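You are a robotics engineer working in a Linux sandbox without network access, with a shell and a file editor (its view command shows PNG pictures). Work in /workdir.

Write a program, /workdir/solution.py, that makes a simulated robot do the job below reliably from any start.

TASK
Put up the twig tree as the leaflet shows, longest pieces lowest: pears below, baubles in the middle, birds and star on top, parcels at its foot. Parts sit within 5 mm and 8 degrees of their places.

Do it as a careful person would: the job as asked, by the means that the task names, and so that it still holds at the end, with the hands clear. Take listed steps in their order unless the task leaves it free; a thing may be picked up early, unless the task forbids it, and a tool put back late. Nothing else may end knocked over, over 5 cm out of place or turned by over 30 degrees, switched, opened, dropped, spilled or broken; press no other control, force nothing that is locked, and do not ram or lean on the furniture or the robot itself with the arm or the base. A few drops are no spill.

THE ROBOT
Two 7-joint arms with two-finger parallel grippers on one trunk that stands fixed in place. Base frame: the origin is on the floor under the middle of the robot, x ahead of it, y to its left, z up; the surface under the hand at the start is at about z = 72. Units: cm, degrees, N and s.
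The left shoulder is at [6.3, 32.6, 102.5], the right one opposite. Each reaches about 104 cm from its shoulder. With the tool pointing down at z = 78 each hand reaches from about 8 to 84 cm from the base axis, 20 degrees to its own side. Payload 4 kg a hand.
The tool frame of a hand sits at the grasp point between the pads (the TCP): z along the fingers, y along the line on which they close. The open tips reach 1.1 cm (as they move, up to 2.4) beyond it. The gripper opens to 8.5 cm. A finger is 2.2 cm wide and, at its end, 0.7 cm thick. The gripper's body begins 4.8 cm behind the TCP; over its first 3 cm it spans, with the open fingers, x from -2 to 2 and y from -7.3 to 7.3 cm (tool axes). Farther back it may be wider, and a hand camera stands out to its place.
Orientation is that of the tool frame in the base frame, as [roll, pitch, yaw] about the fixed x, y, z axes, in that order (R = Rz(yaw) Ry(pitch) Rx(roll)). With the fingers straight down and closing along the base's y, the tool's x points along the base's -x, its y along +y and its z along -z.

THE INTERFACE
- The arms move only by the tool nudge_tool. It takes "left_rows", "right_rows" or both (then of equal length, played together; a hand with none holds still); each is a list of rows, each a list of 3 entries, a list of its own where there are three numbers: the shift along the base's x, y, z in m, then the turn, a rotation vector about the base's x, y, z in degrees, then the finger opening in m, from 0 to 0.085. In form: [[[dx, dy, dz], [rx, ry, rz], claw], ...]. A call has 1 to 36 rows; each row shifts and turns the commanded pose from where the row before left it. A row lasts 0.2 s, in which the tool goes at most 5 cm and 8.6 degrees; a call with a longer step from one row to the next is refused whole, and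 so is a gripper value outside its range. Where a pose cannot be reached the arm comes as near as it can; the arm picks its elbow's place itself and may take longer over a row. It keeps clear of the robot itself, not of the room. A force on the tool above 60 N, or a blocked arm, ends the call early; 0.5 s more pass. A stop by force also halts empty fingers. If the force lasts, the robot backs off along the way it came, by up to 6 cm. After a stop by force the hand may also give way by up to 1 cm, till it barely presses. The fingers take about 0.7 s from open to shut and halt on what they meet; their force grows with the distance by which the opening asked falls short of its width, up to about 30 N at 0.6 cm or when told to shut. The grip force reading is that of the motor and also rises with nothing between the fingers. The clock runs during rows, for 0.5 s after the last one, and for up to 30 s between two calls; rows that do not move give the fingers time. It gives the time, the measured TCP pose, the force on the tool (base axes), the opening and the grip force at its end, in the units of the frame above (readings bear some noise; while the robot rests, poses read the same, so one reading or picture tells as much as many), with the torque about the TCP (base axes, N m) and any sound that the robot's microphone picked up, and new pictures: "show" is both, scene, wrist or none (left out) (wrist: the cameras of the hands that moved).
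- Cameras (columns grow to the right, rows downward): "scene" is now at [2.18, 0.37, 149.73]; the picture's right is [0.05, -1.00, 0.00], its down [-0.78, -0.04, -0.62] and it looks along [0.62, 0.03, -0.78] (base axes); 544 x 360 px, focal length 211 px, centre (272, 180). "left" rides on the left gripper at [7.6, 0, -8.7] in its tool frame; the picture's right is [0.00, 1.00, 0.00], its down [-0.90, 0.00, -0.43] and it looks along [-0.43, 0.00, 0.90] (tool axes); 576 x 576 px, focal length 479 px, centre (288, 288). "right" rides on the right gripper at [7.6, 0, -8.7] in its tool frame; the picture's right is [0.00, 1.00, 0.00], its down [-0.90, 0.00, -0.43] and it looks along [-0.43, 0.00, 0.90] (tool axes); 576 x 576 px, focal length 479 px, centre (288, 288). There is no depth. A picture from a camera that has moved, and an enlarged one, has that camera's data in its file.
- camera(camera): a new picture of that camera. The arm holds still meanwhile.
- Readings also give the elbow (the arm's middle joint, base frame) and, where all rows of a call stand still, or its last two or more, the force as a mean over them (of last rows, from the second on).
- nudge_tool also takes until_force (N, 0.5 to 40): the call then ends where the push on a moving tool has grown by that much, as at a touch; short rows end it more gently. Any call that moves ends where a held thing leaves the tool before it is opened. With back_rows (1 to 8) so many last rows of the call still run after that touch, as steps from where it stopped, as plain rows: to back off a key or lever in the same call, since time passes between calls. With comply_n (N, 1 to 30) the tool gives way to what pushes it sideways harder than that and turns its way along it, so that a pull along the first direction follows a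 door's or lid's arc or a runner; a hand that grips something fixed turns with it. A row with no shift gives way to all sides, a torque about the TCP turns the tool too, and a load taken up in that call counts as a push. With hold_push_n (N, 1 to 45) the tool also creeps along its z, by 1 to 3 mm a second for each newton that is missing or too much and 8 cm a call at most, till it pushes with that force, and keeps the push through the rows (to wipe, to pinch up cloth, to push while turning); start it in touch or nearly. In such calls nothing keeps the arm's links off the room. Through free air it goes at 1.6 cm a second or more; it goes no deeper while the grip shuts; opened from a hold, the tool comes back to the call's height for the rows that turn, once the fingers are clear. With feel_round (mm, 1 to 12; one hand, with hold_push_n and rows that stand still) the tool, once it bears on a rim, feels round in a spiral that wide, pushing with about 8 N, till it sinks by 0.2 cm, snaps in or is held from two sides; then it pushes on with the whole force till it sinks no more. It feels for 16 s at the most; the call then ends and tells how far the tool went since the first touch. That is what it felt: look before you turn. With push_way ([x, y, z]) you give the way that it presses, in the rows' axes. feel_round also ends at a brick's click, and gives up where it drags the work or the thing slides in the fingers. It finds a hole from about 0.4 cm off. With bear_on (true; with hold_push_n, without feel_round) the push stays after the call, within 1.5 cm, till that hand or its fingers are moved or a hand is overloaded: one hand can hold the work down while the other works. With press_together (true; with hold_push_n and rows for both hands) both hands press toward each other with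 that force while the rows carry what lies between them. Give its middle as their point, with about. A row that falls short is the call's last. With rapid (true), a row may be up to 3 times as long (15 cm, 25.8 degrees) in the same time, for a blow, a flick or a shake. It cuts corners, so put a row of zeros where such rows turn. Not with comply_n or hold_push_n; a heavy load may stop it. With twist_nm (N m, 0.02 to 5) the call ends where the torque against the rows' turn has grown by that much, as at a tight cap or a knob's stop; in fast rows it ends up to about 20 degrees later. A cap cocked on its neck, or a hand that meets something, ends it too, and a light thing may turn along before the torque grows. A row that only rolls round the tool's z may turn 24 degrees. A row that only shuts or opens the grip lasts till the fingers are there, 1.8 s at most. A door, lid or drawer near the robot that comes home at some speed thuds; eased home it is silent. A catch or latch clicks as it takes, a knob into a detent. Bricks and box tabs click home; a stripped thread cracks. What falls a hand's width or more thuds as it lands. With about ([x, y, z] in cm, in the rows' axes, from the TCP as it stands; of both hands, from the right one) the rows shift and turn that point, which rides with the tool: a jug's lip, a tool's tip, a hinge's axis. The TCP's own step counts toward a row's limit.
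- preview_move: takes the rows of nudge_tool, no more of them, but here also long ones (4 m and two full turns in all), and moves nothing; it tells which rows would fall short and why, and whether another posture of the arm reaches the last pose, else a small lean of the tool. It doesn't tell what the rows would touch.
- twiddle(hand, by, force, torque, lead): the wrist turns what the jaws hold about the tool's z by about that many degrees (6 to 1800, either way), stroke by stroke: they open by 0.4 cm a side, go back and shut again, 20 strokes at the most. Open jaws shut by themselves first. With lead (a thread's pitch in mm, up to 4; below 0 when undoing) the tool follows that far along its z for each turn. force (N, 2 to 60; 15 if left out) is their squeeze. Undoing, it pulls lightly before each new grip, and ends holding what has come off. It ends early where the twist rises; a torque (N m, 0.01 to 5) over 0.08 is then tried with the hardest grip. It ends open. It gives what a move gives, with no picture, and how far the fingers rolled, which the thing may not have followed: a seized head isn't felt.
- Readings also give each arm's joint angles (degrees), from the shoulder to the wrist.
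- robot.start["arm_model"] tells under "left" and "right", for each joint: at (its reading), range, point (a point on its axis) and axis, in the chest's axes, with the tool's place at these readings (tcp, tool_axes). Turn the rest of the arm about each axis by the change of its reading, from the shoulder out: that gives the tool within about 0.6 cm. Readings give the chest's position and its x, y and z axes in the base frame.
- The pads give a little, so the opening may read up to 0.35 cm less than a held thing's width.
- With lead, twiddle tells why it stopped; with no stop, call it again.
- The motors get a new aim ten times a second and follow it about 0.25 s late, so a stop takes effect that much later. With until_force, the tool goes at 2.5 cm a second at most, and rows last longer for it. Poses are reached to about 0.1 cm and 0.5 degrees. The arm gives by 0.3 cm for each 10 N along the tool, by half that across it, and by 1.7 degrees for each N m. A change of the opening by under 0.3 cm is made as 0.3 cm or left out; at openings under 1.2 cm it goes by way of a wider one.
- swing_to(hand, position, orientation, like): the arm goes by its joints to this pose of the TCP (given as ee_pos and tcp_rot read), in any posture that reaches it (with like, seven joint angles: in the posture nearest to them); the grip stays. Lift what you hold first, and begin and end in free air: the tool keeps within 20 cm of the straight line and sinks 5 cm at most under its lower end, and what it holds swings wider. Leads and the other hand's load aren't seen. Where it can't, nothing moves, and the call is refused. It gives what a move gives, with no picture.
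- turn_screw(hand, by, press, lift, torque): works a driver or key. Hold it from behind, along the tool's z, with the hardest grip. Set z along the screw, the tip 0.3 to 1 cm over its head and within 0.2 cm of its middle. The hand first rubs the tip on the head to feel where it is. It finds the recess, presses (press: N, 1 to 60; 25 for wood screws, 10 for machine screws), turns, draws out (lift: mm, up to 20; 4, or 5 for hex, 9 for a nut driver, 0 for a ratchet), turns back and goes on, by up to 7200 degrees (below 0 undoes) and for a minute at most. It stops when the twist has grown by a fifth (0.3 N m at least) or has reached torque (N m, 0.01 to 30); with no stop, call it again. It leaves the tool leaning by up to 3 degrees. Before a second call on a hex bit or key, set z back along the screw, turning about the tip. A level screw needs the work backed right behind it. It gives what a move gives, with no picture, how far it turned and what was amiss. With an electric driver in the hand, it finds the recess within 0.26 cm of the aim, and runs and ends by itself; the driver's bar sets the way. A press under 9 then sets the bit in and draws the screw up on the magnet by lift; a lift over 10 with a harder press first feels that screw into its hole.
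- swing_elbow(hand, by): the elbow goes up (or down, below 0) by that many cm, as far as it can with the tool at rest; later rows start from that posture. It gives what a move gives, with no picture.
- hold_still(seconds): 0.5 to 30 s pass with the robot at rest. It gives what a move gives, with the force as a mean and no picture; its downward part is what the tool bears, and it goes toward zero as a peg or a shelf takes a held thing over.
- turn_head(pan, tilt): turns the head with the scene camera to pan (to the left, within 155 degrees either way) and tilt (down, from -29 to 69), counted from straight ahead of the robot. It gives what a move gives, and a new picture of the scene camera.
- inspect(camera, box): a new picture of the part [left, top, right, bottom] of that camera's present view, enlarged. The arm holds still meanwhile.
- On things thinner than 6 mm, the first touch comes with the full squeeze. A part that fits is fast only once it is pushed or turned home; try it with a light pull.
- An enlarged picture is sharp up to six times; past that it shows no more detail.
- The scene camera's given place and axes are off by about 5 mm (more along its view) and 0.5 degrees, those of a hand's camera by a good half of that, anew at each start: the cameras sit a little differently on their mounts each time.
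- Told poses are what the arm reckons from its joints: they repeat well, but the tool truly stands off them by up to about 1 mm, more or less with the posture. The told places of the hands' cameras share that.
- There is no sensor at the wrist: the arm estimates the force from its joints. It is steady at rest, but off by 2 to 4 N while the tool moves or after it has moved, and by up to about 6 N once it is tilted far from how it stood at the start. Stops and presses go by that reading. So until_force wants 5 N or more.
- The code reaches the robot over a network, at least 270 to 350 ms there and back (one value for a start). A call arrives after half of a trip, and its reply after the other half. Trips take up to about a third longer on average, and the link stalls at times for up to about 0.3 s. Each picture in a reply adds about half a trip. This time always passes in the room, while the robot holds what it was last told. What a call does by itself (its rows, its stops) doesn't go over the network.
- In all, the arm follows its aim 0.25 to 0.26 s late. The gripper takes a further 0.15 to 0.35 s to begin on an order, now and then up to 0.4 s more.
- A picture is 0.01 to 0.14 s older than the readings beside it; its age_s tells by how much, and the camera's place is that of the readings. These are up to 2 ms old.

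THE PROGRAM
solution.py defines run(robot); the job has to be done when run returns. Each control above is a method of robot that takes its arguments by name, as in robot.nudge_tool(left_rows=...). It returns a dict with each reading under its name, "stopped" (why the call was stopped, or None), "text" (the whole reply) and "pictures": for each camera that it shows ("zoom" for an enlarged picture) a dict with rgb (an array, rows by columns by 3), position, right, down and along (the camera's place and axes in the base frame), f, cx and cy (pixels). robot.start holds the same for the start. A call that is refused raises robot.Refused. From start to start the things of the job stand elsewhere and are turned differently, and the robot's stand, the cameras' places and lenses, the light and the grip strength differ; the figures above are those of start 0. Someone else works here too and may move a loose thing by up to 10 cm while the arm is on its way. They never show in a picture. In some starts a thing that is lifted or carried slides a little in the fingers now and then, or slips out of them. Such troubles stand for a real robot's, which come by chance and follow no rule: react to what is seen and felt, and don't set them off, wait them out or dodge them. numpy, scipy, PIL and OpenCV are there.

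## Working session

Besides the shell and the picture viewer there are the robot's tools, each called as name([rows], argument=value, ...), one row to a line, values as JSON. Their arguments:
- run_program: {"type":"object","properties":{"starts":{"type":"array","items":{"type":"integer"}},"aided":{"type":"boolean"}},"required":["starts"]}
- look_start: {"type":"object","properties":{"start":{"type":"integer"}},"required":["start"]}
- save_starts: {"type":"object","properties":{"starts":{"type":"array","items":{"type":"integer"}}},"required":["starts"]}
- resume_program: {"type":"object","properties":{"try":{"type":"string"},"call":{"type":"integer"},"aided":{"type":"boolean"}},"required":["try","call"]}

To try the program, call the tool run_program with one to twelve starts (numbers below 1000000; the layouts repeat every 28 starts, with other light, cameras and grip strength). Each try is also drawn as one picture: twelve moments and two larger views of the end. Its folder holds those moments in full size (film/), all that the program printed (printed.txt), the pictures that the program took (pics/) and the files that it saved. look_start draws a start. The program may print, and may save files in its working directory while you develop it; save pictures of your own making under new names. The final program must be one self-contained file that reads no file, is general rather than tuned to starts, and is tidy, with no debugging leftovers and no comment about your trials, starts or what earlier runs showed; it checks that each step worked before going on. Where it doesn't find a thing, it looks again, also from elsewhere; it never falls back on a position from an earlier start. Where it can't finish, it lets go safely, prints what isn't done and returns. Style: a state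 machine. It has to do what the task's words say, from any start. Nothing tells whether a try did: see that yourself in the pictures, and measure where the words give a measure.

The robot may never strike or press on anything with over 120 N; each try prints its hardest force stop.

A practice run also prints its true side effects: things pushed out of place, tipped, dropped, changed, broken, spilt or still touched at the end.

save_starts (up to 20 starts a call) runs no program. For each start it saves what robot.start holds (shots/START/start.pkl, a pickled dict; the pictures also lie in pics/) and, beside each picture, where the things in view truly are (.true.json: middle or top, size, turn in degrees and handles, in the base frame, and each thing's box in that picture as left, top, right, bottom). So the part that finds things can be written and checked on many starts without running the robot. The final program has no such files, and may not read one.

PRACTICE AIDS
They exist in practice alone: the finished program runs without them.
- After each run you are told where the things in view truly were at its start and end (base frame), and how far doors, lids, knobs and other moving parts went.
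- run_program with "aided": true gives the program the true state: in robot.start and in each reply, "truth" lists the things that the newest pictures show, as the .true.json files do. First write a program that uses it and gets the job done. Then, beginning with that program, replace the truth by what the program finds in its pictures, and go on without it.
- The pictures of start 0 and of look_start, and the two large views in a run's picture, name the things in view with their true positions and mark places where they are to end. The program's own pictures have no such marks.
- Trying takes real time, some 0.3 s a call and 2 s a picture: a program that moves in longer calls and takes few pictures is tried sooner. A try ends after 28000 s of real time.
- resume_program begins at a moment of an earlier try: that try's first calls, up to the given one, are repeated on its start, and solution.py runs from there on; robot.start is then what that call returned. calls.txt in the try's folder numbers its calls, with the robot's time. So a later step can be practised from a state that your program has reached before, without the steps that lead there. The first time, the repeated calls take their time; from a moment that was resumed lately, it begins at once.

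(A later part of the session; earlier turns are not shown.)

```bash
cd /workdir; cat src/h_*.py
```

```text
# ---------------------------------------------------------------------------
# Choosing holds, meeting places, viewpoints and free spots. Costs are in no unit; inf means "not possible".
# ---------------------------------------------------------------------------

STANDOFF, LIFT, BASE_RADIUS = 7.0, 4.5, 8.2


def ranked(costs, surcharge, limit=6000):
    """Yields (cost, index), the cheapest first. The slow surcharge is worked out only where it may matter."""
    waiting = []
    for k in np.argsort(costs)[:min(limit, np.isfinite(costs).sum())]:
        while waiting and waiting[0][0] <= costs[k]:
            yield heapq.heappop(waiting)
        total = costs[k] + surcharge(k)
        if np.isfinite(total):
            heapq.heappush(waiting, (total, k))
    yield from sorted(waiting)


def shortfall(room, least, plenty, weight):
    """The cost of having less than plenty of room."""
    return np.where(room < least, np.inf, weight * np.maximum(plenty - room, 0) / (plenty - least))


def poise(arm, tools):
    """The cost of the arm's posture at these poses and a little way back from them."""
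    ease = np.minimum(arm.ease(tools), arm.ease(backed(tools, STANDOFF)))
    tilt = np.degrees(np.arccos(np.clip(-tools[..., 2, 2], -1, 1)))
    across = arm.side * backed(tools, WRIST_TO_TCP / 2)[..., 1, 3]
    return shortfall(ease, 1, 18, 2.0) + (tilt / 50) ** 2 + shortfall(across, -42, -12, 1.5)


def arm_crowding(arm, tools, clutter):
    return shortfall(min(clutter.arm_room(arm.spine(tool)) for tool in tools), 1.5, 4, 1.0)


class Berths:
    """How an arm can have its hand on a thing in a given place, by each of some holds."""

    def __init__(self, arm, kind, place, holds, clutter, dislike):
        self.arm, self.kind, self.place, self.holds, self.clutter, self._best = arm, kind, place, holds, clutter, {}
        self.tools = place @ kind.twins @ np.array([hold.tool for hold in holds])[:, None]
        self.costs = np.zeros(self.tools.shape[:2])
        sizes = np.array([(hold.width, hold.gape) for hold in holds])
        spots = (place @ kind.twins @ np.array([(*hold.spot, 1) for hold in holds])[:, None, :, None])[..., :3, 0]
        for size in np.unique(sizes, axis=0):
            group = (sizes == size).all(1)
            self.tools[group] = lifted_clear(self.tools[group], *size, TABLE + 0.15)
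            self.costs[group] = shortfall(cover(self.tools[group], spots[group], size[0]), 0.12, 0.6, 2.0)
        possible = np.isfinite(self.costs)
        self.costs[possible] += poise(arm, self.tools[possible]) + dislike(arm, self.tools[possible])
        self.bounds = self.costs.min(1)

    def crowding(self, tool, hold):
        cost, hand = 0.0, gripper(hold.gape)
        for passed, weight in ((tool, 0.8), (backed(tool, 1), 1.0), (backed(tool, 3), 0.5),
                               (shifted(tool, LIFT / 2 * EZ), 0.5), (shifted(tool, LIFT * EZ), 0.5),
                               (backed(tool, STANDOFF), 0.5)):
            cost += shortfall(self.clutter.room(hand, passed, table=False), 0.12, 0.8, weight)
            if np.isinf(cost):
                return cost
        return cost + arm_crowding(self.arm, [tool, backed(tool, STANDOFF)], self.clutter)

    def best(self, k):
        """The least cost for a hold, and the hold as it then is in the place's frame."""
        if k not in self._best:
            options = ranked(self.costs[k], lambda twin: self.crowding(self.tools[k, twin], self.holds[k]))
            cost, twin = next(options, (np.inf, 0))
            hold = self.holds[k].seen_from(self.kind.twins[twin])
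            self._best[k] = cost, hold._replace(tool=inv(self.place) @ self.tools[k, twin])
        return self._best[k]


def good_holds(*berths):
    """Yields (cost, index) of the holds that serve at all of these berths, the best first."""
    def surcharge(k):
        extra = 0.0
        for berth in berths:
            extra += berth.best(k)[0] - berth.bounds[k] if np.isfinite(extra) else 0
        return extra

    return ranked(sum(berth.bounds for berth in berths) + [hold.cost for hold in berths[0].holds], surcharge)


class Pick(NamedTuple):
    cost: float
    arm: Arm = None
    thing: Thing = None
    hold: Hold = None


class Exchange(NamedTuple):
    """A hand-over: the holds of the giver and of the taker, and the thing's pose as they meet."""

    cost: float
    given: Hold = None
    taken: Hold = None
    place: np.ndarray = None


NO_PICK = Pick(np.inf)


def cheapest(options):
    return min(options, key=lambda option: option.cost, default=NO_PICK)


def off_line(points, a, b):
    """How far these points lie from the stretch between a and b, seen from above."""
    points, a, b = points[..., :2], a[:2], b[:2]
    along = np.clip((points - a) @ (b - a) / max((b - a) @ (b - a), 1e-9), 0, 1)
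    return np.linalg.norm(points - a - along[..., None] * (b - a), axis=-1)


class Planner:
    """Weighs the ways to do things in a scene. It dislikes the hand poses that have led to trouble."""

    def __init__(self, scene, arms):
        self.scene, self.arms, self.failed = scene, arms, []

    def dislike(self, arm, tools):
        cost = np.zeros(tools.shape[:-2])
        for failed_arm, tool in self.failed:
            if failed_arm is arm:
                near = np.linalg.norm(tools[..., :3, 3] - tool[:3, 3], axis=-1) < 8
                cost += 1.5 * near * ((tools[..., :3, :3] * tool[:3, :3]).sum((-1, -2)) > 2.8)
        return cost

    def berths(self, arm, kind, place, holds, clutter):
        return Berths(arm, kind, place, holds, clutter, self.dislike)

    def picks(self, arm, thing, holds, clutter, *further):
        """Yields the ways to pick a thing up by holds that also serve at the further berths."""
        start = self.berths(arm, thing.kind, thing.pose, holds, clutter)
        for cost, k in good_holds(start, *further):
            yield Pick(cost, arm, thing, start.best(k)[1])

    def best_pick(self, thing, holds, clutter):
        return cheapest(next(self.picks(arm, thing, holds, clutter), NO_PICK) for arm in self.arms if holds)

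    def any_pick(self, thing, more=(), without=()):
        """The best way to pick a thing up, were `more` clouds there and the things `without` gone."""
        return self.best_pick(thing, self.scene.holds_for(thing), self.scene.clutter([thing, *without], more))

    def hemming(self, part):
        """The loose things near a part, the nearest first, that have to go before it can be picked up."""
        apart = {thing: cdist(thing.cloud[0], part.cloud[0]).min() for thing in self.scene.loose if thing is not part}
        near = sorted((thing for thing in apart if apart[thing] < 9), key=apart.get)
        groups = (near[:k + 1] for k in range(len(near)))
        return next((group for group in groups if np.isfinite(self.any_pick(part, without=group).cost)), [])

    def makeshift_pick(self, thing):
        """For a thing in a tight spot: the best of many holds that differ a little from the usual ones from above."""
        ups = [(hold, thing.pose[2, :3] @ hold.tool[:3, :3]) for hold in self.scene.holds_for(thing)]
        usual = [hold for hold, up in ups if up[2] < -0.4 and abs(up[1]) < 0.5]
        rng = np.random.default_rng(len(self.failed))
        holds = [hold.varied(rng) for hold in itertools.islice(itertools.cycle(usual), 15000)]
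        return self.best_pick(thing, holds, self.scene.clutter())

    def pick_for(self, thing, step, more=()):
        """The best way to pick a thing up for a step: to seat it with the same hand, or else to hand it over."""
        kind, clutter = thing.kind, self.scene.clutter([thing], more)
        seats = {arm: self.berths(arm, kind, step.place, kind.firm_holds, clutter) for arm in self.arms}
        options = [next(self.picks(arm, thing, kind.firm_holds, clutter, seats[arm]), NO_PICK) for arm in self.arms]
        for arm in self.arms:
            if cheapest(options).cost > 5:
                picks = itertools.islice(self.picks(arm, thing, self.scene.holds_for(thing), clutter), 60)
                found = self.exchange(arm, kind, [pick.hold._replace(cost=pick.cost) for pick in picks],
                                      seats[arm.other], clutter)
                options.append(Pick(found.cost + 1, arm, thing, found.given))
        return cheapest(options)

    def berth(self, arm, place):
        """The cost of bringing what the arm holds to a place, and its hold as it then is in that place's frame."""
        return self.berths(arm, arm.load.kind, place, [arm.hold], self.scene.clutter()).best(0)

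    def handing(self, arm, step):
        """The best way to hand what the arm holds to the other, for a step."""
        clutter = self.scene.clutter()
        seat = self.berths(arm.other, step.kind, step.place, step.kind.firm_holds, clutter)
        return self.exchange(arm, step.kind, [arm.hold._replace(cost=0)], seat, clutter)

    def exchange(self, giver, kind, givens, seat, clutter):
        """The best hand-over from one of the given holds to one that serves at the seat."""
        @functools.cache
        def giving_hand(k):
            skins = [gripper(givens[k].width + more).skin(0.6) for more in (0, 0.6)]
            return Clutter([(apply(givens[k].tool, skin), 0.0) for skin in skins], free=True)

        def closeness(index):
            k, taken = pairs[index]
            passed = [(taken.width, 0)] + [(taken.gape, by) for by in (0, 2, 4)]
            rooms = (giving_hand(k).room(gripper(width), backed(taken.tool, by)) for width, by in passed)
            return shortfall(min(rooms), 0.17, 0.8, 1.5)

        takens = [seat.holds[k].seen_from(twin)._replace(cost=cost)
                  for cost, k in itertools.islice(good_holds(seat), 80 if givens else 0) for twin in kind.twins]
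        pairs = [(k, taken) for k, given in enumerate(givens) for taken in takens
                 if given.tool[:3, 2] @ taken.tool[:3, 2] < 0.45]
        costs = np.array([givens[k].cost + taken.cost for k, taken in pairs])
        options = [Exchange(np.inf)]
        for cost, index in itertools.islice(ranked(costs, closeness, 500), 10):
            given, taken = givens[pairs[index][0]], pairs[index][1]
            extra, place = self.meeting(giver, given, taken, clutter)
            options.append(Exchange(cost + extra / 2, given, taken, place))
            if extra < 3:
                break
        return cheapest(options)

    def meeting(self, giver, given, taken, clutter):
        """The cost and the pose of the best place for a thing between two hands with these holds."""
        def crowding(k):
            spines = [arm.spine(tools[k]) for arm, tools, _ in hands]
            cost = shortfall(cdist(*spines).min(), 16, 22, 1.0)
            for arm, tools, hold in hands:
                passed = [tools[k], backed(tools[k], STANDOFF)]
                cost += arm_crowding(arm, passed, clutter)
                cost += shortfall(min(clutter.room(gripper(hold.gape), tool) for tool in passed), 2.9, 3, 0)
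            return cost

        spots = np.random.default_rng(0).uniform((36, -25, 86), (58, 25, 104), (6000, 3))
        giving = np.tile(np.eye(4), (len(spots), 1, 1))
        giving[:, :3, :3], giving[:, :3, 3] = all_turns(len(spots)), spots
        giving = giving[giving[:, 1, 2] * giver.side < 0]
        hands = [(giver, giving, given), (giver.other, giving @ inv(given.tool) @ taken.tool, taken)]
        costs = sum(poise(arm, tools) + self.dislike(arm, tools) for arm, tools, _ in hands)
        costs += 0.04 * (giving[:, 2, 3] - 86) + shortfall(hands[1][1][:, 1, 2] * giver.side, 0, 0.3, 0.5)
        cost, k = next(ranked(costs, crowding, 200), (np.inf, 0))
        return cost, giving[k] @ inv(given.tool)

    def viewpoints(self, arm, points, eyes, costs):
        """Yields the tool's poses that show these points, above the fingers, from one of the eyes; the best first."""
        def surcharge(k):
            cost = shortfall(clutter.room(gripper(arm.width), tools[k]), 2.0, 3.0, 1.0)
            cost += arm_crowding(arm, [tools[k]], clutter)
            if np.isinf(cost):
                return cost
            return cost + shortfall(1 - hidden_from(cameras[k, :3, 3], points, solids).mean(), 0.3, 1.0, 4.0)

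        clutter = self.scene.clutter(more=arm.other.clouds())
        aimed_at = [thing for thing in self.scene.things if np.linalg.norm(thing.centre - points.mean(0)) < 0.1]
        solids = self.scene.solids(aimed_at) + arm.other.masks()
        rolls = np.array([yawed(roll) @ pose(rot=turn(EX * -8)) for roll in range(0, 360, 30)])
        cameras = np.array([pose(eye, frame(points.mean(0) - eye, EZ + 0.01 * EX)) for eye in eyes])
        cameras = (cameras[:, None] @ rolls).reshape(-1, 4, 4)
        tools = cameras @ inv(CAMERA)
        costs = np.repeat(costs, len(rolls)) + shortfall(arm.ease(tools), 6, 25, 1.5) + self.dislike(arm, tools)
        costs += 0.01 * np.linalg.norm(tools[:, :3, 3] - arm.tool[:3, 3], axis=1)
        costs += 0.15 * (3 - (tools[:, :3, :3] * arm.tool[:3, :3]).sum((1, 2)))
        return (tools[k] for _, k in ranked(costs, surcharge, 500))

    def in_the_way(self, site):
        """The things that the base would run into on its way to a site."""
        start = self.scene.base.pose[:3, 3]
        found = []
        for thing in self.scene.things:
            points = thing.cloud[0]
            passed, now = off_line(points, start, site), off_line(points, start, start)
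            if thing not in self.scene.tree and ((passed < BASE_RADIUS + 1) & (passed < now - 0.1)).any():
                found.append(thing)
        return found

    def site(self, stuck):
        """Where to build: within easy reach of both arms, and with little to clear away. `stuck` parts must stay."""
        def clearing(k):
            things = self.in_the_way(sites[k])
            if any(thing.kind.flat or thing in stuck for thing in things):
                return np.inf
            near = [thing for thing in self.scene.things if thing not in things + self.scene.tree
                    and off_line(thing.cloud[0], sites[k], sites[k]).min() < BASE_RADIUS + 3]
            return len(things) + 0.4 * len(near)

        moves = np.array([(x, y, 0) for x in range(-26, 1, 2) for y in range(-16, 17, 2)], float)
        sites = self.scene.base.pose[:3, 3] + moves
        reach = np.max([np.linalg.norm(sites[:, :2] - arm.shoulder[:2], axis=1) for arm in self.arms], axis=0)
        costs = 0.45 * np.maximum(reach - 62, 0) + moves.any(1) + 0.03 * np.linalg.norm(moves, axis=1)
        costs[moves.any(1) & (sites[:, 0] < 44)] = np.inf
        return sites[next(ranked(costs, clearing))[1]]

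    def haul(self, site):
        """The best hold to draw the base to a site by. Far out, the arm bears its weight only with the hand slanted."""
        base, clutter = self.scene.base, self.scene.clutter(self.scene.tree)
        options = []
        for arm in self.arms:
            wrists = [apply(base.pose @ hold.tool, (0, 0, -WRIST_TO_TCP)) for hold in BASE.holds]
            strains = np.maximum(np.linalg.norm(wrists - arm.shoulder, axis=1) - 52, 0) / 6
            holds = [hold._replace(cost=hold.cost + strain) for hold, strain in zip(BASE.holds, strains)]
            way = [self.berths(arm, BASE, shifted(base.pose, share * (site - base.pose[:3, 3])), holds, clutter)
                   for share in (0.33, 0.67, 1.0)]
            options.append(next(self.picks(arm, base, holds, clutter, *way), NO_PICK))
        return cheapest(options)

    def free_spots(self, arm, site):
        """Yields free spots on the table for what the arm holds, well apart; the handiest first."""
        scene, radius = self.scene, arm.load.kind.shape.radius
        spots = np.array([(x, y, TABLE) for x in range(34, 69, 2) for y in range(-50, 51, 2)], float)
        others = np.vstack([thing.cloud[0][::3, :2] for thing in scene.things])
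        free = np.minimum(cdist(spots[:, :2], others).min(1), table_margin(scene.table, spots) - 4) - radius
        aside = off_line(spots, scene.base.pose[:3, 3], site) - BASE_RADIUS - radius
        costs = shortfall(free, 1.5, 5, 2.0) + shortfall(aside, 3, 10, 1.5)
        costs += shortfall(spots[:, 1] * arm.side, -30, 10, 1.3)
        costs += 0.08 * np.abs(spots[:, 0] - 46) + 0.01 * np.linalg.norm(spots - arm.load.centre, axis=1)
        while np.isfinite(costs.min()):
            spot = spots[costs.argmin()]
            yield spot
            costs[np.linalg.norm(spots - spot, axis=1) < 12] = np.inf

    def resting_place(self, arm, site):
        """The hold and the place on the table for what the arm holds, from where it will be easy to use:
        standing if it can, else lying steadily, else with the hand straight down."""
        def laid(rest, spot):
            place = shifted(rest, -apply(rest, kind.shape.centre))
            return shifted(place, spot + (0.03 - apply(place, kind.shape.points)[:, 2].min()) * EZ)

        def later_cost(place):
            return min((self.pick_for(Thing(kind, place), step, to_come).cost for step in steps), default=0)

        kind = arm.load.kind
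        steps = [step for step in self.scene.steps if step.kind is kind and not step.part]
        to_come = self.scene.clouds_to_come(steps[0].stage - 1) if steps else []
        standing, lying = [np.eye(4)] * (kind in SMALL), kind.rests + [arm.load.pose] * (not arm.load.upright)
        for rests in (standing, lying, [pose(rot=DOWN) @ inv(arm.hold.tool)]):
            best = (np.inf, None, None)
            for spot in itertools.islice(self.free_spots(arm, site), 4):
                places = [laid(yawed(yaw) @ rest, spot) for rest in rests for yaw in range(0, 360, 30)]
                options = sorted((self.berth(arm, place) + (place,) for place in places), key=lambda option: option[0])
                for cost, hold, place in options[:14]:
                    if np.isfinite(cost) and best[0] > 4:
                        total = cost / 3 + min(later_cost(place), 50)
                        best = (total, hold, place) if total < best[0] else best
                if best[0] < 9:
                    break
            if best[1]:
                return best[1:]
        raise Trouble(f"there is no free place for the {kind.name}")
```

```bash
cd /workdir; cat src/i_*.py
```

```text
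# ---------------------------------------------------------------------------
# What the two arms can do: move about, look, take, hand over, seat and put down.
# ---------------------------------------------------------------------------

GUARD = 12.0


class Astray(Trouble):
    """A thing is not where it was thought to be."""

    def __init__(self, thing):
        super().__init__(f"the {thing.kind.name} is not where it was")
        self.thing = thing


def must(stopped):
    if stopped:
        raise Trouble(f"a move was stopped: {stopped}")


class Worker:
    """The two arms at work in the scene."""

    def __init__(self, robot):
        self.arms = left, right = [Arm(robot, "left"), Arm(robot, "right")]
        left.other, right.other = right, left
        self.scene = Scene()
        self.planner = Planner(self.scene, self.arms)
        self.aim = None

    # Moving.

    def route(self, arm, goal, then=(), tries=None):
        """A way to the goal, if the other arm leaves the hand room there and at the pose that follows.
        Ways are planned for the usual posture, so an arm that has fallen into another is first swung home."""
        if not arm.usual:
            self.swing_home(arm)
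        other = Clutter(arm.other.clouds(), free=True)
        if min(other.hand_room(arm, tool) for tool in [goal, *then[:1]]) < 1.5:
            return None
        return Router(arm, goal, self.scene.clutter(more=arm.other.clouds())).route(then, tries)

    def drive(self, arm, route):
        """Goes along a route, with a rest at each corner. The elbow is swung where a leg asks for it."""
        path = []
        for posture, leg in route:
            if path and (posture is not None or not leg):
                must(arm.play(path))
                DEV.log("drive", arm.name, len(path), gap(arm.tool, path[-1]), arm.joints, round(arm.swivel(arm.joints)))  #D
                off, askew = gap(arm.tool, path[-1])
                if off > 0.8 or askew > 3:
                    raise Trouble(f"the {arm.name} arm fell short of its aim")
                path = []
            if posture is not None:
                arm.set_elbow(posture)
            path += path[-1:] + leg

    def travel(self, arm, goal, then=(), make_way=True):
        """Takes the hand to a pose. If there is no way, the other arm and then this one go home first."""
        self.aim = arm, goal
        for parked in [None] + [arm.other] * make_way + [arm]:
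            if parked:
                self.park(parked)
            route = self.route(arm, goal, then, tries=22 if make_way and not parked else None)
            if route:
                return self.drive(arm, route)
        raise Trouble(f"the {arm.name} arm finds no way")

    def park(self, arm):
        """Takes the arm to its home, in its usual posture."""
        if gap(arm.tool, arm.home)[0] < 1 and abs(arm.swivel(arm.joints) - SWIVEL) < 20:
            return
        route = self.route(arm, arm.home)
        if route:
            self.drive(arm, route)
        else:
            self.swing_home(arm)

    def swing_home(self, arm):
        """Takes the hand up and toward its home by the clearest way, without turning it, and swings the rest."""
        def way(by):
            first = shifted(arm.tool, by)
            above = shifted(first, max(107 - first[2, 3], 0) * EZ)
            aside = shifted(above, 0.5 * (arm.home - above)[:3, 3] * [1, 1, 0])
            return glide(arm.tool, first, 2) + glide(first, above, 2) + glide(above, aside, 2)

        DEV.log("swing home", arm.name, arm.joints)  #D
        clutter = self.scene.clutter(more=arm.other.clouds())
        ways = map(way, [0 * EZ, -7 * arm.tool[:3, 2], *(10 * directions(24)[:12])])
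        path = min(ways, key=lambda path: sum((AMPLE - clutter.hand_room(arm, tool)) ** 4 for tool in path))
        must(arm.play(path, until_force=25))
        arm.swing(shifted(arm.home, 8 * EZ))
        must(arm.slide(arm.home, 4))

    def back_off(self, arm):
        """Draws the hand back or up, whichever is clearer."""
        def room(way):
            return round(min(clutter.hand_room(arm, tool) for tool in glide(arm.tool, way, 1.2)), 1)

        clutter = self.scene.clutter(more=arm.other.clouds())
        ways = [shifted(arm.tool, LIFT * EZ), backed(arm.tool, LIFT)][::1 if arm.load else -1]
        arm.slide(max(ways, key=room), 1.0, until_force=25)

    # Looking.

    def view_from(self, arm, points, distances, azimuths, elevations, across=()):
        """Takes the hand's camera to where it sees these points, from one of these sides (the first are preferred),
        looking across the sight lines from some other eyes if it can. Tells whether it got there."""
        sides = list(itertools.product(distances, azimuths, elevations))
        eyes = [points.mean(0) + distance * bearing(azimuth, elevation) for distance, azimuth, elevation in sides]
        costs = np.array([0.05 * abs(distance - distances[0]) + 0.04 * abs(elevation - elevations[0])
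                          for distance, _, elevation in sides])
        for eye in across:
            costs += 3 * (unit(eyes - points.mean(0)) @ unit(eye - points.mean(0))) ** 2
        for tool in itertools.islice(self.planner.viewpoints(arm, points, eyes, costs), 0, 40, 3):
            route = self.route(arm, tool, tries=22)
            if route:
                self.aim = arm, tool
                self.drive(arm, route)
                return True
        return False

    def views_around(self, centre, distance=28, elevations=(65, 50, 80, 35), radius=np.inf):
        """Pictures of a place from four sides, by the empty hands that get there; enlarged to show this radius."""
        views, points = [], centre + min(radius / 14, 1) * np.vstack([square(3, 0), square(7, 0)])
        for side in (135, 45, -45, -135):
            azimuths = side + np.arange(-30, 31, 15)
            for arm in sorted(self.arms, key=lambda arm: -arm.side * (centre[1] + 0.15 * side)):
                if not arm.load and self.view_from(arm, points, (distance, distance + 7), azimuths, elevations):
                    views.append(arm.picture(centre, radius))
                    break
        return views

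    def survey_views(self, round_):
        """Pictures of the whole table, each round from other places."""
        views, nudge = [], np.array([(0, 0, 0), (5, -7, -3), (-3, 5, 2)][round_ % 3])
        for arm in self.arms:
            self.park(arm.other)
            for k, x in enumerate((36, 48, 60, 70)):
                for y in (46, 28, 10)[::-1 if k % 2 else 1]:
                    lean = turn(EY * -(15 if x + nudge[0] > 62 else 0))
                    stations = (pose(nudge * [1, arm.side, 1] + (x, y * arm.side, z), lean @ DOWN) for z in (100, 107))
                    clutter = self.scene.clutter()
                    routes = (self.route(arm, s, tries=12) for s in stations if clutter.hand_room(arm, s) > 2)
                    route = next(filter(None, routes), None)
                    if route:
                        self.drive(arm, route)
                        views.append(arm.picture())
        return views

    def confirm(self, thing, views, slack=None):
        """Fits a resting thing anew. Tells whether it is there, or None if the views show too little of it."""
        slack = slack or ((0.4, 0.4, 0.06, 0.3, 0.3, 8) if thing.upright else (0.4, 0.4, 0.08, 4, 4, 8))
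        body = Body(*thing.solid, best_views(views, *thing.solid, 4), slack)
        locate([body], self.scene.solids([thing]))
        if body.seen < GLIMPSE:
            return None
        if body.score > CONFIRMED:
            thing.pose = thing.kind.like(body.pose, thing.pose)
        return body.score > CONFIRMED

    def examine(self, part):
        """Finds which way up a small part lies, from enlarged pictures."""
        views = self.views_around(part.centre, 25, (30, 40, 50, 62, 76), 3.2)
        found = find_turn(part, views, self.scene.solids([part]))
        DEV.log("EXAMINE", part.kind.name, len(views), round(found.merit, 2), found.upright, found.pose[2, :3], part.pose[2, :3], found.centre - part.centre)  #D
        if len(views) > 1 and found.merit > CONFIRMED:
            part.pose, part.upright = found.pose, found.upright
            part.settle()

    def take_stock(self, views, low, high, top=82, least=LIKELY):
        """Checks what is known to lie in a part of the table against new pictures, and looks there for the rest."""
        scene = self.scene
        low, high = np.maximum(low, scene.table[0]), np.minimum(high, scene.table[1])
        for thing in [scene.base] * bool(scene.base) + [t for t in scene.things if t.kind in RACKS] + scene.loose:
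            if table_margin((low, high), thing.centre) > 0 and self.confirm(thing, views) is False:
                self.find_again(thing, views, low - 10 * thing.kind.flat, high + 10 * thing.kind.flat)
        for wanted, bottom, top in (([BASE] + RACKS, 73, 77.5), ([LEAFLET], 73, 80), (PARTS, 72.15, top)):
            wanted = self.missing(wanted)
            if wanted:
                found = search(views, (*low, bottom), (*high, top), scene.table, wanted, scene.things)
                DEV.log("found", [(t.kind.name, round(t.merit, 2), t.pose[:3, 3]) for t in found], "of", len(wanted))  #D
                scene.add([thing for thing in found if thing.merit > least])

    def find_again(self, thing, views, low, high):
        """Forgets a part that is gone from its place; the base or a rack is followed to its new place."""
        scene = self.scene
        if not thing.kind.flat:
            return scene.things.remove(thing)
        riders = scene.tree if thing is scene.base else [thing]
        known = [other for other in scene.things if other.kind.flat and other not in riders]
        for found in search(views, (*low, 73), (*high, 77.5), scene.table, [thing.kind], known):
            motion = found.pose @ inv(thing.pose)
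            for rider in riders:
                rider.pose = motion @ rider.pose

    def missing(self, kinds):
        kinds = list(kinds)
        for thing in self.scene.things + [arm.load for arm in self.arms if arm.load]:
            if thing.kind in kinds:
                kinds.remove(thing.kind)
        return kinds

    def base_views(self, arm, base):
        """Pictures of the base from the robot's side of it, in ways that differ widely."""
        self.park(arm.other)
        points, views = apply(base.pose, ring(7, 2, 6)), []
        for swing, elevation in ((-65, 40), (-30, 72), (0, 38), (45, 52), (0, 84)):
            azimuths = 180 + arm.side * swing + np.array([0, -12, 12])
            if self.view_from(arm, points, (27, 33), azimuths, np.minimum(elevation + np.array([0, 8, -6, 16]), 88)):
                views.append(arm.picture())
        return views

    def calibrate(self, views):
        """Finds the table and the base in these views, and adjusts both hands so that they see the base alike."""
        table = table_outline(views)
        base = next(iter(search(views, (*table[0], 73), (*table[1], 77.5), table, [BASE], [])), None)
        if not base:
            raise Trouble("the base is not to be seen")
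        places = [arm.sight_base(base, self.base_views(arm, base)) for arm in self.arms]
        if gap(*places)[0] > 0.8:
            raise Trouble("the base has moved")
        middle = np.r_[np.mean(places, axis=0)[:2, 3], TABLE]
        for arm, place in zip(self.arms, places):
            arm.offset = middle - place[:3, 3]
            arm.tool = shifted(arm.tool, arm.offset)
        DEV.log("offsets", [arm.offset for arm in self.arms], [yaw_of(p) for p in places])  #D
        for view in views:
            view.pose = view.hand.corrected(view.told)
        base.pose = yawed(yaw_of(places[0]), middle)
        self.scene.table = table
        self.scene.add([base])

    def held_body(self, arm, views):
        """What the arm holds, ready to be fitted: the pads fix it across, but it may slide and turn along them."""
        if not arm.holds_on():
            raise Trouble(f"the {arm.load.kind.name} has slipped out")
        across, askew = (0.04, 0.6) if arm.hold.flush else (0.08, 5.0)
        return Body(arm.load.kind.shape, arm.tool @ inv(arm.hold.squared()), views,
                    (0.25, across, 0.25, askew, 6, askew), arm.tool[:3, :3], arm.hold.spot)

    @staticmethod
    def bearer_body(step, views):
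        """The part that a step's part goes on, ready to be fitted. The joints below it leave it some play."""
        bearer, joint = step.parent.part, step.offset[:3, 3]
        slack = (0.25, 0.25, 0.1, 0.4, 0.4, 2) if bearer.kind is BASE else (0.3, 0.3, 0.15, 1, 1, 3)
        return Body(bearer.kind.shape, levelled(bearer.pose, joint), views, slack, pivot=joint)

    def measure(self, arm, views, step=None):
        """Finds how a part sits in the arm's hand and, for a step, where its place is. Tells whether it is seen."""
        bodies = [self.held_body(arm, views)] + ([self.bearer_body(step, views)] if step else [])
        locate(bodies, self.scene.solids([step and step.parent.part]), [view for view in views if view.hand is not arm])
        if step and bodies[1].score > DOUBTFUL:
            step.parent.part.pose = bodies[1].pose
        elif step and bodies[1].seen > 2 * GLIMPSE:
            raise Astray(step.parent.part)
        if bodies[0].score > DOUBTFUL:
            arm.hold = arm.hold.found_at(inv(arm.load.kind.like(bodies[0].pose, bodies[0].first)) @ arm.tool)
        return bodies[0].score > DOUBTFUL

    # Handling.

    @staticmethod
    def close_in(arm, grasp):
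        """Brings the open fingers in along their length."""
        near = backed(grasp, 4)
        must(arm.play(glide(arm.tool, near, 1) + glide(near, grasp, 0.5), until_force=GUARD))

    @staticmethod
    def close_on(arm, thing, hold):
        """Shuts the fingers, and checks by their opening that they have the thing."""
        arm.grip(0)
        DEV.log("grip", arm.name, thing.kind.name, hold.width, arm.width, arm.force)  #D
        if not max(hold.width - 0.5, 0.2) < arm.width < hold.width + 0.5:
            arm.grip(hold.gape)
            raise Trouble(f"the fingers missed the {thing.kind.name}")
        arm.load, arm.hold = thing, hold

    def let_go(self, arm, back=STANDOFF):
        """Opens the fingers and draws them back."""
        arm.grip(arm.hold.gape)
        arm.load = None
        must(arm.slide(backed(arm.tool, back), 1.5))

    def take(self, pick):
        """Looks at a thing from near by and grips it. Does nothing, and tells so, if it lies otherwise than planned."""
        _, arm, thing, hold = pick
        planned = thing.pose @ hold.tool
        arm.opening = hold.gape
        self.travel(arm, backed(planned, STANDOFF), [planned, shifted(planned, LIFT * EZ)])
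        if not self.confirm(thing, [arm.picture(thing.centre, thing.kind.shape.radius + 2)]):
            raise Astray(thing)
        grasp = lifted_clear(thing.pose @ hold.tool, hold.width, hold.gape, TABLE + 0.12)
        if gap(grasp, planned)[0] > 0.5 or gap(grasp, planned)[1] > 6:
            return False
        self.close_in(arm, grasp)
        self.close_on(arm, thing, hold.found_at(inv(thing.pose) @ grasp))
        return True

    def lift(self, arm):
        self.scene.things.remove(arm.load)
        first = shifted(arm.tool, 2 * EZ)
        must(arm.play(glide(arm.tool, first, 0.5) + glide(first, shifted(arm.tool, LIFT * EZ), 1.3)))

    def draw_base(self, arm, site):
        """Takes most of the weight off the held base, draws it to the site and lets go."""
        base, start = self.scene.base, arm.tool
        end = shifted(start, (site - base.pose[:3, 3]) * [1, 1, 0])
        up, over = shifted(start, 0.7 * EZ), shifted(end, 0.7 * EZ)
        arm.play(glide(start, up, 0.3) + glide(up, over, 0.8) + glide(over, end, 0.3) + [end] * 2)
        self.scene.move_tree(pose((arm.tool - start)[:3, 3] * [1, 1, 0]))
        self.let_go(arm, STANDOFF + 3)
        if not self.confirm(base, [arm.picture()], (0.6, 0.6, 0.06, 0.2, 0.2, 8)):
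            raise Astray(base)

    def hand_over(self, giver, exchange):
        taker, thing, taken = giver.other, giver.load, exchange.taken
        shape, meeting = thing.kind.shape, exchange.place @ giver.hold.tool
        self.travel(giver, meeting, [backed(meeting, STANDOFF)])
        self.measure(giver, [giver.picture()])
        taker.opening = taken.gape
        planned = giver.load_pose @ taken.tool
        self.travel(taker, backed(planned, STANDOFF), make_way=False)
        views = [taker.picture(apply(giver.load_pose, shape.centre), shape.radius + 1.5), giver.picture()]
        body = Body(shape, giver.load_pose, views, (0.25, 0.25, 0.25, 5, 5, 5), pivot=giver.hold.spot)
        locate([body], self.scene.solids(), views[1:])
        if body.score < DOUBTFUL or not giver.holds_on():
            raise Trouble(f"the {thing.kind.name} is not held as it should be")
        place = thing.kind.like(body.pose, body.first)
        giver.hold = giver.hold.found_at(inv(place) @ views[1].pose @ inv(CAMERA @ giver.mount))
        grasp = place @ taken.tool
        giving_hand = Clutter([(apply(place @ giver.hold.tool, gripper(giver.width).skin(0.6)), 0.0)], free=True)
        if min(giving_hand.room(gripper(taken.gape), backed(grasp, by)) for by in (0, 2, 4)) < 0.1:
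            raise Trouble(f"the {thing.kind.name} has moved too close to the fingers that hold it")
        self.close_in(taker, grasp)
        self.close_on(taker, thing, taken)
        self.let_go(giver)

    def watch(self, arm, step, earlier):
        """Takes the other hand to where it sees the joint from the side, and otherwise than in the earlier views.
        Tells whether it could."""
        joint = apply(step.place, (0, 0, 0.3))
        points = np.vstack([joint + ring(1.0, 0.3, 6), joint + ring(1.0, step.depth + 0.6, 6)])
        eyes = [(arm.tool @ CAMERA)[:3, 3]] + [view.eye for view in earlier]
        return self.view_from(arm.other, points, (26, 32, 21), range(0, 360, 15), (18, 28, 38, 48), eyes)

    @staticmethod
    def side_views(arm, step, watched):
        middle = apply(step.place, step.kind.shape.centre * [0.6, 0, 0.5])
        return [arm.other.picture(middle, 0.6 * step.kind.shape.radius + 2.5)] if watched else []

    def joint_views(self, arm, step, watched):
        return [arm.picture()] + self.side_views(arm, step, watched)

    def line_up(self, arm, step, watched, earlier):
        """Moves the held part till it is seen to hover right over its joint."""
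        for _ in range(5):
            if not self.measure(arm, self.joint_views(arm, step, watched) + earlier, step):
                raise Trouble(f"the {step.kind.name} is not held as it should be")
            if self.scene.clutter().room(gripper(arm.hold.gape), step.place @ arm.hold.tool, table=False) < -0.05:
                raise Trouble(f"the {step.kind.name} has slid so that the fingers would not fit in")
            off, askew = gap(arm.load_pose, step.hover)
            DEV.log("hover", show(inv(step.hover) @ arm.load_pose))  #D
            if off < 0.25 and askew < 2.5:
                return
            must(arm.slide(step.hover @ arm.hold.tool, 0.5))
            earlier = []
        raise Trouble(f"the {step.kind.name} cannot be lined up")

    def seat(self, arm, step):
        """Lines the held part up over its place by sight, pushes it home and lets go. Returns views of the result."""
        part, watched, seat = arm.load, False, step.place @ arm.hold.tool
        self.travel(arm, shifted(seat, LIFT * EZ), [seat])
        self.measure(arm, [arm.picture()], step)
        for misses in range(3):
            must(arm.slide(step.hover @ arm.hold.tool, 0.5, until_force=GUARD))
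            earlier = self.side_views(arm, step, watched)
            watched = self.watch(arm, step, earlier) or watched
            self.line_up(arm, step, watched, earlier)
            if self.push_home(arm, step, feel=misses > 0):
                seen = self.measure(arm, self.joint_views(arm, step, watched), step)
                if seen and gap(arm.load_pose, step.place)[0] < 0.25:
                    break
            must(arm.slide(shifted(arm.tool, (step.hover - arm.load_pose)[2, 3] * EZ), 0.4))
        else:
            raise Trouble(f"the {part.kind.name} does not go in")
        part.pose, part.upright = arm.load_pose, True
        self.scene.things.append(part)
        self.let_go(arm, 5)
        return self.joint_views(arm, step, watched)

    @staticmethod
    def push_home(arm, step, feel):
        """Lowers the held part into its joint; on the rim it may feel round for the hole. Tells whether it went in."""
        seat = step.place @ arm.hold.tool
        start = shifted(seat, (step.depth + 0.4) * EZ)
        stopped = arm.play([start] * 2 + glide(start, shifted(seat, -0.08 * EZ), 0.2), until_force=8)
        DEV.log("push", stopped, show(inv(step.place) @ arm.load_pose), arm.force)  #D
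        if stopped and feel and step.kind not in ORNAMENTS and arm.tool[2, 3] - seat[2, 3] > 0.15:
            arm.play([arm.tool] * 2, hold_push_n=8, feel_round=4, push_way=[0, 0, -1])
            DEV.log("feel", show(inv(step.place) @ arm.load_pose), arm.force, DEV.reply["text"][:300])  #D
        return arm.tool[2, 3] - seat[2, 3] < 0.2

    def sits_right(self, part, step, views):
        """Fits a part, and the one that bears it, to the pictures. Tells whether it sits in its place."""
        bodies = [Body(*part.solid, views, (0.25, 0.25, 0.2, 3, 3, 3), pivot=(0, 0, 0)), self.bearer_body(step, views)]
        locate(bodies, self.scene.solids([part, step.parent.part]), views[1:])
        for thing, body in zip((part, step.parent.part), bodies):
            if body.score > DOUBTFUL:
                thing.pose = thing.kind.like(body.pose, thing.pose)
        DEV.log("SITS", part.kind.name, show(inv(step.place) @ part.kind.like(part.pose, step.place)))  #D
        return bodies[0].score > DOUBTFUL and step.takes(part.pose)

    def still_sits(self, step, views):
        """Whether a step's part is seen in its place; None if the views show too little of it."""
        step.part.pose = step.kind.like(step.place, step.part.pose)
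        there = self.confirm(step.part, views, (0.25, 0.25, 0.2, 2, 2, 3))
        DEV.log("INSPECT", step.kind.name, there, show(inv(step.place) @ step.kind.like(step.part.pose, step.place)))  #D
        return there and step.takes(step.part.pose)

    def sight_tree(self, views):
        """Finds where the tree now stands, and lets the views give way a little till they agree about it."""
        scene, base, before = self.scene, self.scene.base, self.scene.base.pose
        if self.confirm(base, views, (0.3, 0.3, 0.1, 0.3, 0.3, 3)) is False:
            self.find_again(base, views, before[:2, 3] - 22, before[:2, 3] + 22)
        else:
            motion, base.pose = base.pose @ inv(before), before
            scene.move_tree(motion)
        fit([Body(*part.solid, views, FIXED) for part in scene.tree], (0.4, 0.2, 0.1),
            loose=[([view], VIEW_SLACK) for view in views], count=60)

    def inspect_tree(self):
        """Looks at the tree from all round, and once more from other sides if anything seems amiss.
        What no longer sits in its place is looked for, and counts as loose again."""
        scene = self.scene
        top = max(part.centre[2] for part in scene.tree) + 4
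        middle = np.r_[scene.base.pose[:2, 3], (TABLE + top) / 2]
        views, doubted = [], [step for step in scene.steps[1:] if step.part]
        for distance, elevations in ((33, (35, 45, 25, 55)), (28, (60, 50, 70))):
            latest = self.views_around(middle, distance, elevations)
            views += latest
            self.sight_tree(latest)
            doubted = [step for step in doubted if self.still_sits(step, latest) is False]
            if not doubted:
                break
        for step in scene.steps[::-1]:
            step.sound = step not in doubted
            if not step.sound and not any(above.part and above.parent is step for above in scene.steps):
                step.part = None
        self.take_stock(views, middle[:2] - 16, middle[:2] + 16, top + 2)

    def put_down(self, arm, site):
        self.measure(arm, [arm.picture()])
        hold, place = self.planner.resting_place(arm, site)
        thing, tool = arm.load, place @ hold.tool
        self.travel(arm, shifted(tool, LIFT * EZ), [tool])
        arm.slide(shifted(tool, -0.1 * EZ), 0.5, until_force=6)
        if not arm.holds_on():
            raise Trouble(f"the {thing.kind.name} has slipped out")
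        thing.pose, thing.upright = place, place[2, 2] > 0.99
        self.scene.add([thing])
        self.let_go(arm)
        if not self.confirm(thing, [arm.picture(thing.centre, thing.kind.shape.radius + 2)]):
            raise Astray(thing)
```

```bash
cd /workdir; cat src/j_*.py; cat tools/dev.py tools/load.py tools/lg.sh
```

```text
# ---------------------------------------------------------------------------
# The job, as a state machine.
# ---------------------------------------------------------------------------

State = enum.Enum("State", "PREPARE SURVEY CHOOSE EXAMINE MAKE_ROOM MOVE_BASE REARRANGE PICK_UP CARRY HAND_OVER "
                           "SEAT VERIFY PUT_DOWN RECOVER LOOK_AGAIN INSPECT FINISH DONE")
MOST_TROUBLES, MOST_STATES, MOST_SURVEYS, MOST_SHIFTS = 40, 700, 8, 8
AWKWARD = 8.5


class Job:
    """Each state is a method that does its part and returns the next state. Trouble leads to RECOVER."""

    def __init__(self, robot):
        self.worker = Worker(robot)
        self.scene, self.planner, self.arms = self.worker.scene, self.worker.planner, self.worker.arms
        self.site = self.pick = self.step = self.exchange = self.trouble = self.suspect = None
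        self.placed, self.views = None, []
        self.room_made = self.inspected = False
        self.stuck, self.unsure, self.turn_known = [], [], set()
        self.troubles = self.surveys = self.hauls = self.fumbles = 0
        self.shifts = collections.Counter()

    def run(self):
        state = State.PREPARE
        for count in itertools.count():
            if state is State.DONE:
                return
            if self.troubles > MOST_TROUBLES or count > MOST_STATES:
                state = State.FINISH
            DEV.log("==", state.name, self.step.kind.name if self.step else "")  #D
            try:
                state = getattr(self, state.name.lower())()
            except (Trouble, ValueError, LookupError) as trouble:
                DEV.log("!! TROUBLE", trouble, "" if isinstance(trouble, Trouble) else traceback.format_exc())  #D
                self.troubles += 1
                self.trouble, state = trouble, State.DONE if state is State.FINISH else State.RECOVER

    @property
    def holder(self):
        return next((arm for arm in self.arms if arm.load), None)

    @property
    def tumbled(self):
        """The small parts that may lie otherwise than they seem to."""
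        return [part for part in self.scene.loose if part.kind in SMALL and part not in self.turn_known]

    def prepare(self):
        """Takes the hands aside, where each camera has a look at its fingers."""
        for arm in self.arms:
            arm.swing(pose((40, 42 * arm.side, 100), DOWN))
        for arm in self.arms:
            arm.look_at_fingers()
        return State.SURVEY

    def survey(self):
        """Looks over the whole table."""
        if self.surveys >= MOST_SURVEYS:
            return State.FINISH
        self.surveys += 1
        views = self.worker.survey_views(self.surveys - 1)
        if not self.scene.base:
            self.worker.calibrate(views)
        self.worker.take_stock(views, *self.scene.table, least=PLAUSIBLE)
        self.unsure = [part for part in self.scene.loose if part.merit < SURE]
        if not self.troubles:
            self.turn_known.update(part for part in self.scene.loose if part.upright and part.merit > SURE)
        return State.CHOOSE

    def choose(self):
        """Picks the next step of the leaflet and the part for it."""
        scene = self.scene
        if self.holder:
            return State.CARRY
        if not all(arm.fingers for arm in self.arms):
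            return State.PREPARE
        if self.unsure:
            self.suspect = self.unsure.pop().centre
            return State.LOOK_AGAIN
        if self.room_made:
            scene.claim()
        if self.tumbled:
            return State.EXAMINE
        if not self.room_made:
            incomplete = self.surveys == 1 and self.worker.missing(PARTS + RACKS + [LEAFLET])
            return State.SURVEY if incomplete or not scene.base else State.MAKE_ROOM
        steps = scene.open_steps()
        if not steps:
            return State.FINISH if self.inspected else State.INSPECT
        options = [(self.planner.pick_for(part, step), step)
                   for step in steps for part in scene.loose if part.kind is step.kind]
        if not options:
            return State.SURVEY
        self.pick, self.step = min(options, key=lambda option: option[0].cost)
        DEV.log("options", [round(float(o[0].cost), 1) for o in options])  #D
        return State.PICK_UP if self.pick.cost < AWKWARD else State.REARRANGE

    def examine(self):
        part = self.tumbled[0]
        self.turn_known.add(part)
        self.worker.examine(part)
        return State.CHOOSE

    def rearrange(self):
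        """The next part lies badly: moves it, or what hems it in, to a better place."""
        scene, planner = self.scene, self.planner
        parts = [part for part in scene.loose if part.kind in [step.kind for step in scene.open_steps()]]
        movable = [part for part in parts if self.shifts[part.kind] < MOST_SHIFTS]
        pick = cheapest(map(planner.any_pick, movable))
        if np.isfinite(self.pick.cost) and (np.isinf(pick.cost) or self.pick.thing in self.shifts):
            return State.PICK_UP
        if np.isinf(pick.cost):
            near = [thing for part in parts for thing in planner.hemming(part) if not self.shifts[thing]]
            pick = cheapest(map(planner.any_pick, near))
        if np.isinf(pick.cost):
            pick = cheapest(map(planner.makeshift_pick, movable))
        if np.isinf(pick.cost):
            self.suspect = parts[0].centre
            raise Trouble(f"the {parts[0].kind.name} cannot be gripped where it lies")
        return self.shift(pick)

    def shift(self, pick):
        self.pick, self.step = pick, None
        return State.PICK_UP

    def make_room(self):
        """Clears the way for the base to a site within easy reach, and takes away what the tree would shut in."""
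        scene, planner = self.scene, self.planner
        self.site = planner.site(self.stuck) if self.hauls < 3 else scene.base.pose[:3, 3]
        DEV.log("site", self.site, scene.base.pose[:3, 3])  #D
        if np.linalg.norm(self.site - scene.base.pose[:3, 3]) > 1:
            in_the_way = planner.in_the_way(self.site)
            if not in_the_way:
                return State.MOVE_BASE
            pick = cheapest(planner.any_pick(part) for part in in_the_way if self.shifts[part] < 2)
            if np.isfinite(pick.cost):
                return self.shift(pick)
            self.stuck += in_the_way
            return State.MAKE_ROOM
        for part in scene.loose:
            to_come = scene.clouds_to_come(max(step.stage for step in scene.steps if step.kind is part.kind))
            later = planner.any_pick(part, to_come).cost
            if later > 3 and self.shifts[part] < 2:
                pick = planner.any_pick(part)
                if pick.cost < later - 2:
                    return self.shift(pick)
        self.room_made = True
        return State.CHOOSE

    def move_base(self):
        pick = self.planner.haul(self.site)
        self.hauls += 1
        DEV.log("haul", pick.cost, pick.arm and pick.arm.name)  #D
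        if np.isfinite(pick.cost) and self.worker.take(pick):
            self.worker.draw_base(pick.arm, self.site)
        return State.CHOOSE

    def pick_up(self):
        DEV.log("pick", self.pick.thing.kind.name, self.pick.thing.pose[:3, 3], round(float(self.pick.cost), 1), self.pick.arm.name, self.pick.hold.width, self.pick.hold.gape, (self.pick.thing.pose @ self.pick.hold.tool)[:3, 2])  #D
        if not self.worker.take(self.pick):
            return State.CHOOSE
        self.worker.lift(self.pick.arm)
        self.fumbles = 0
        return State.CARRY

    def carry(self):
        """Decides where the held part goes: to its place, to the other hand, or back onto the table."""
        arm = self.holder
        if not self.step or self.fumbles > 3 or self.step not in self.scene.open_steps():
            return State.PUT_DOWN
        cost, hold = self.planner.berth(arm, self.step.place) if arm.hold.firm else (np.inf, None)
        if np.isfinite(cost):
            arm.hold = hold
            return State.SEAT
        self.exchange = self.planner.handing(arm, self.step)
        return State.HAND_OVER if np.isfinite(self.exchange.cost) else State.PUT_DOWN

    def hand_over(self):
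        self.fumbles += 1
        self.worker.hand_over(self.holder, self.exchange)
        return State.CARRY

    def seat(self):
        self.fumbles += 2
        self.placed, self.inspected = self.holder.load, False
        self.views = self.worker.seat(self.holder, self.step)
        return State.VERIFY

    def verify(self):
        if not self.worker.sits_right(self.placed, self.step, self.views):
            raise Astray(self.placed)
        self.step.part, self.step.sound = self.placed, True
        return State.CHOOSE

    def put_down(self):
        self.shifts.update([self.holder.load, self.holder.load.kind])
        self.turn_known.discard(self.holder.load)
        self.worker.put_down(self.holder, self.site)
        return State.CHOOSE

    def recover(self):
        """Frees the hands, and works out what has to be looked for."""
        worker, astray = self.worker, getattr(self.trouble, "thing", None)
        if astray:
            self.suspect = astray.centre
        for arm in self.arms:
            if arm.load:
                arm.grip(0)
            if arm.load and not arm.holds_on():
                self.suspect, arm.load = arm.tool[:3, 3], None
        if worker.aim:
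            self.planner.failed.append(worker.aim)
            worker.back_off(worker.aim[0])
        if astray and len(self.scene.tree) > 1 and astray in self.scene.tree + [self.placed]:
            return State.INSPECT
        return State.CHOOSE if self.suspect is None else State.LOOK_AGAIN

    def look_again(self):
        """Looks closely at a part of the table, and then at the tree if it stands near."""
        centre, self.suspect = np.r_[self.suspect[:2], TABLE + 1], None
        if self.holder:
            self.worker.park(self.holder)
        self.worker.take_stock(self.worker.views_around(centre), centre[:2] - 16, centre[:2] + 16)
        near_tree = self.scene.base and np.linalg.norm(self.scene.base.centre - centre) < 16
        return State.INSPECT if near_tree and len(self.scene.tree) > 4 else State.CHOOSE

    def inspect(self):
        self.suspect = None
        if self.holder:
            self.worker.park(self.holder)
        self.worker.inspect_tree()
        self.inspected = True
        return State.CHOOSE

    def finish(self):
        """Puts down what is still held, takes the hands away and tells what is not done."""
        for arm in self.arms:
            for _ in range(3):
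                try:
                    if arm.load and arm.holds_on():
                        self.worker.put_down(arm, self.site)
                    self.worker.park(arm)
                    break
                except Trouble as trouble:
                    self.planner.failed.append(self.worker.aim)
                    print(f"The {arm.name} arm is not yet clear: {trouble}.")
        undone = [step.kind.name for step in self.scene.steps if not (step.part and step.sound)]
        print(f"Not in place: {', '.join(undone)}." if undone else "The tree is up.")
        return State.DONE


def run(robot):
    Job(robot).run()
import pickle,time,traceback
np.set_printoptions(precision=2,suppress=True,linewidth=200)
def show(T): return np.r_[T[:3,3],turn_vector(T[:3,:3])]
class Dev:
    def __init__(s): s.out=None; s.n=0; s.clock=0; s.calls=0; s.on=True
    def log(s,*a):
        if not s.on: return
        if s.out is None: s.out=open('out.txt','w'); s.t0=time.time()
        print(f'[{s.calls} {s.clock:.0f}s r{time.time()-s.t0:.0f} c{time.process_time():.0f}]',*a,file=s.out,flush=True)
    def dump(s,rec):
        if not s.on: return
        with open('log.pkl','ab') as f: pickle.dump(rec,f)
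    def view(s,v):
        v.n=s.n; s.n+=1; a=v.hand
        s.dump(('view',v.n,dict(call=s.calls,hand=a.name,told=v.told,mount=a.mount,offset=a.offset,f=v.f,centre=v.centre,tool=a.tool,width=a.width,otool=a.other.tool,owidth=a.other.width,ojoints=a.other.joints,joints=a.joints,jpg=cv2.imencode('.png',v.rgb)[1] if KEEP else None)))
KEEP=True
DEV=Dev()
_call=Arm.call
def _logged(self,control,**kw):
    r=_call(self,control,**kw); DEV.calls+=1; DEV.clock=r.get('clock',DEV.clock); DEV.reply=r
    if r.get('stopped'): DEV.log('  stopped:',self.name,r['stopped'],self.force)
    for l in r.get('text','').split('\n'):
        if 'sound' in l.lower() or 'short' in l.lower(): DEV.log('  text:',l[:200])
    return r
Arm.call=_logged
_locate=locate
def _name(shape):
    for k in set(PARTS+RACKS+[BASE,LEAFLET]):
        if k.shape is shape: return k.name
def locate(bodies,others=(),loose=(),sweep=3.0):
    rec=dict(call=DEV.calls,bodies=[(_name(b.shape),b.first,b.sway,b.pivot,[v.n for v in b.views]) for b in bodies],others=[(_name(s),p) for s,p in others],loose=[v.n for v in loose],cams={v.n:v.pose for b in bodies for v in b.views})
    t=time.process_time(); _locate(bodies,others,loose,sweep); rec['out']=[(b.pose,b.score) for b in bodies]; rec['outcams']={v.n:v.pose for b in bodies for v in b.views}; DEV.dump(('locate',DEV.calls,rec))
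    f=lambda a:'['+' '.join(f'{x:.2f}'.replace('0.','.') for x in a[:3])+' '+' '.join(f'{x:.1f}' for x in a[3:])+']'
    DEV.log('loc',f'{time.process_time()-t:.1f}s',*[f"| {_name(b.shape)} "+' '.join(f'v{v.n}:{h.mean():.2f}/{len(h)}' for v,h in b.hits.items())+' '+f(show(inv(b.first)@b.pose)) for b in bodies],*['cam'+f(show(inv(rec['cams'][v.n])@v.pose)) for v in loose[:1]])
exec(open('/workdir/tools/common.py').read()); exec(open('/workdir/tools/shapefit.py').read())
class FakeRobot:
    class Refused(Exception): pass
    def __init__(s,n=3): s.start=pickle.load(open(f'/workdir/shots/{n}/start.pkl','rb'))
def arms(n=3):
    r=FakeRobot(n); L,R=Arm(r,'left'),Arm(r,'right'); L.other,R.other=R,L; return {'left':L,'right':R}
ARMS=arms()
def records(d):
    out=[]
    with open(f'/workdir/runs/{d}/log.pkl','rb') as f:
        while True:
            try: out.append(pickle.load(f))
            except EOFError:
                set_tints(out); return out
def set_tints(R):
    for r in [r for r in R if r[0]=='view'][:2]:
        ARMS[r[2]['hand']].table_tint=np.median(tints(mkview(r[2]))[:288].reshape(-1,3),0)
def mkview(r,mount=None):
    a=ARMS[r['hand']]; o=a.other; o.joints,o.tool,o.width=r['ojoints'],r['otool'],r['owidth']; T=r['told']
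    v=View(dict(rgb=cv2.imdecode(r['jpg'],1),position=T[:3,3],along=T[:3,2],down=T[:3,1],f=r['f'],cx=r['centre'][0]+.5,cy=r['centre'][1]+.5),a)
    v.pose=shifted(v.told@(r['mount'] if mount is None else mount),r.get('offset',np.zeros(3)) if mount is None else 0); v.masks=[(gripper(r['width']),r['tool'])]+o.masks()
    v.tool,v.width=r['tool'],r['width']; return v
def views_of(d): return [mkview(r[2]) for r in records(d) if r[0]=='view']
# lg.sh run from to : compact log between call numbers
awk -v a=$2 -v b=$3 '{n=substr($1,2)+0; if(n>=a&&n<=b) print}' runs/$1/out.txt | grep -v -E "${4:-drive|stopped:}" | sed -E 's/ [0-9]+s r[0-9]+ c[0-9]+\]/]/; s/array\(//g; s/\)+//g; s/\(//g; s/ +/ /g; s/np.float64//g; s/; the commanded.*(\[[^[]*\] \[[^[]*\])$/ \1/; s/the force on the tool changed by as much as was asked/FORCE/; s/\[ /[/g; s/ ,/,/g' | cut -c1-230
```

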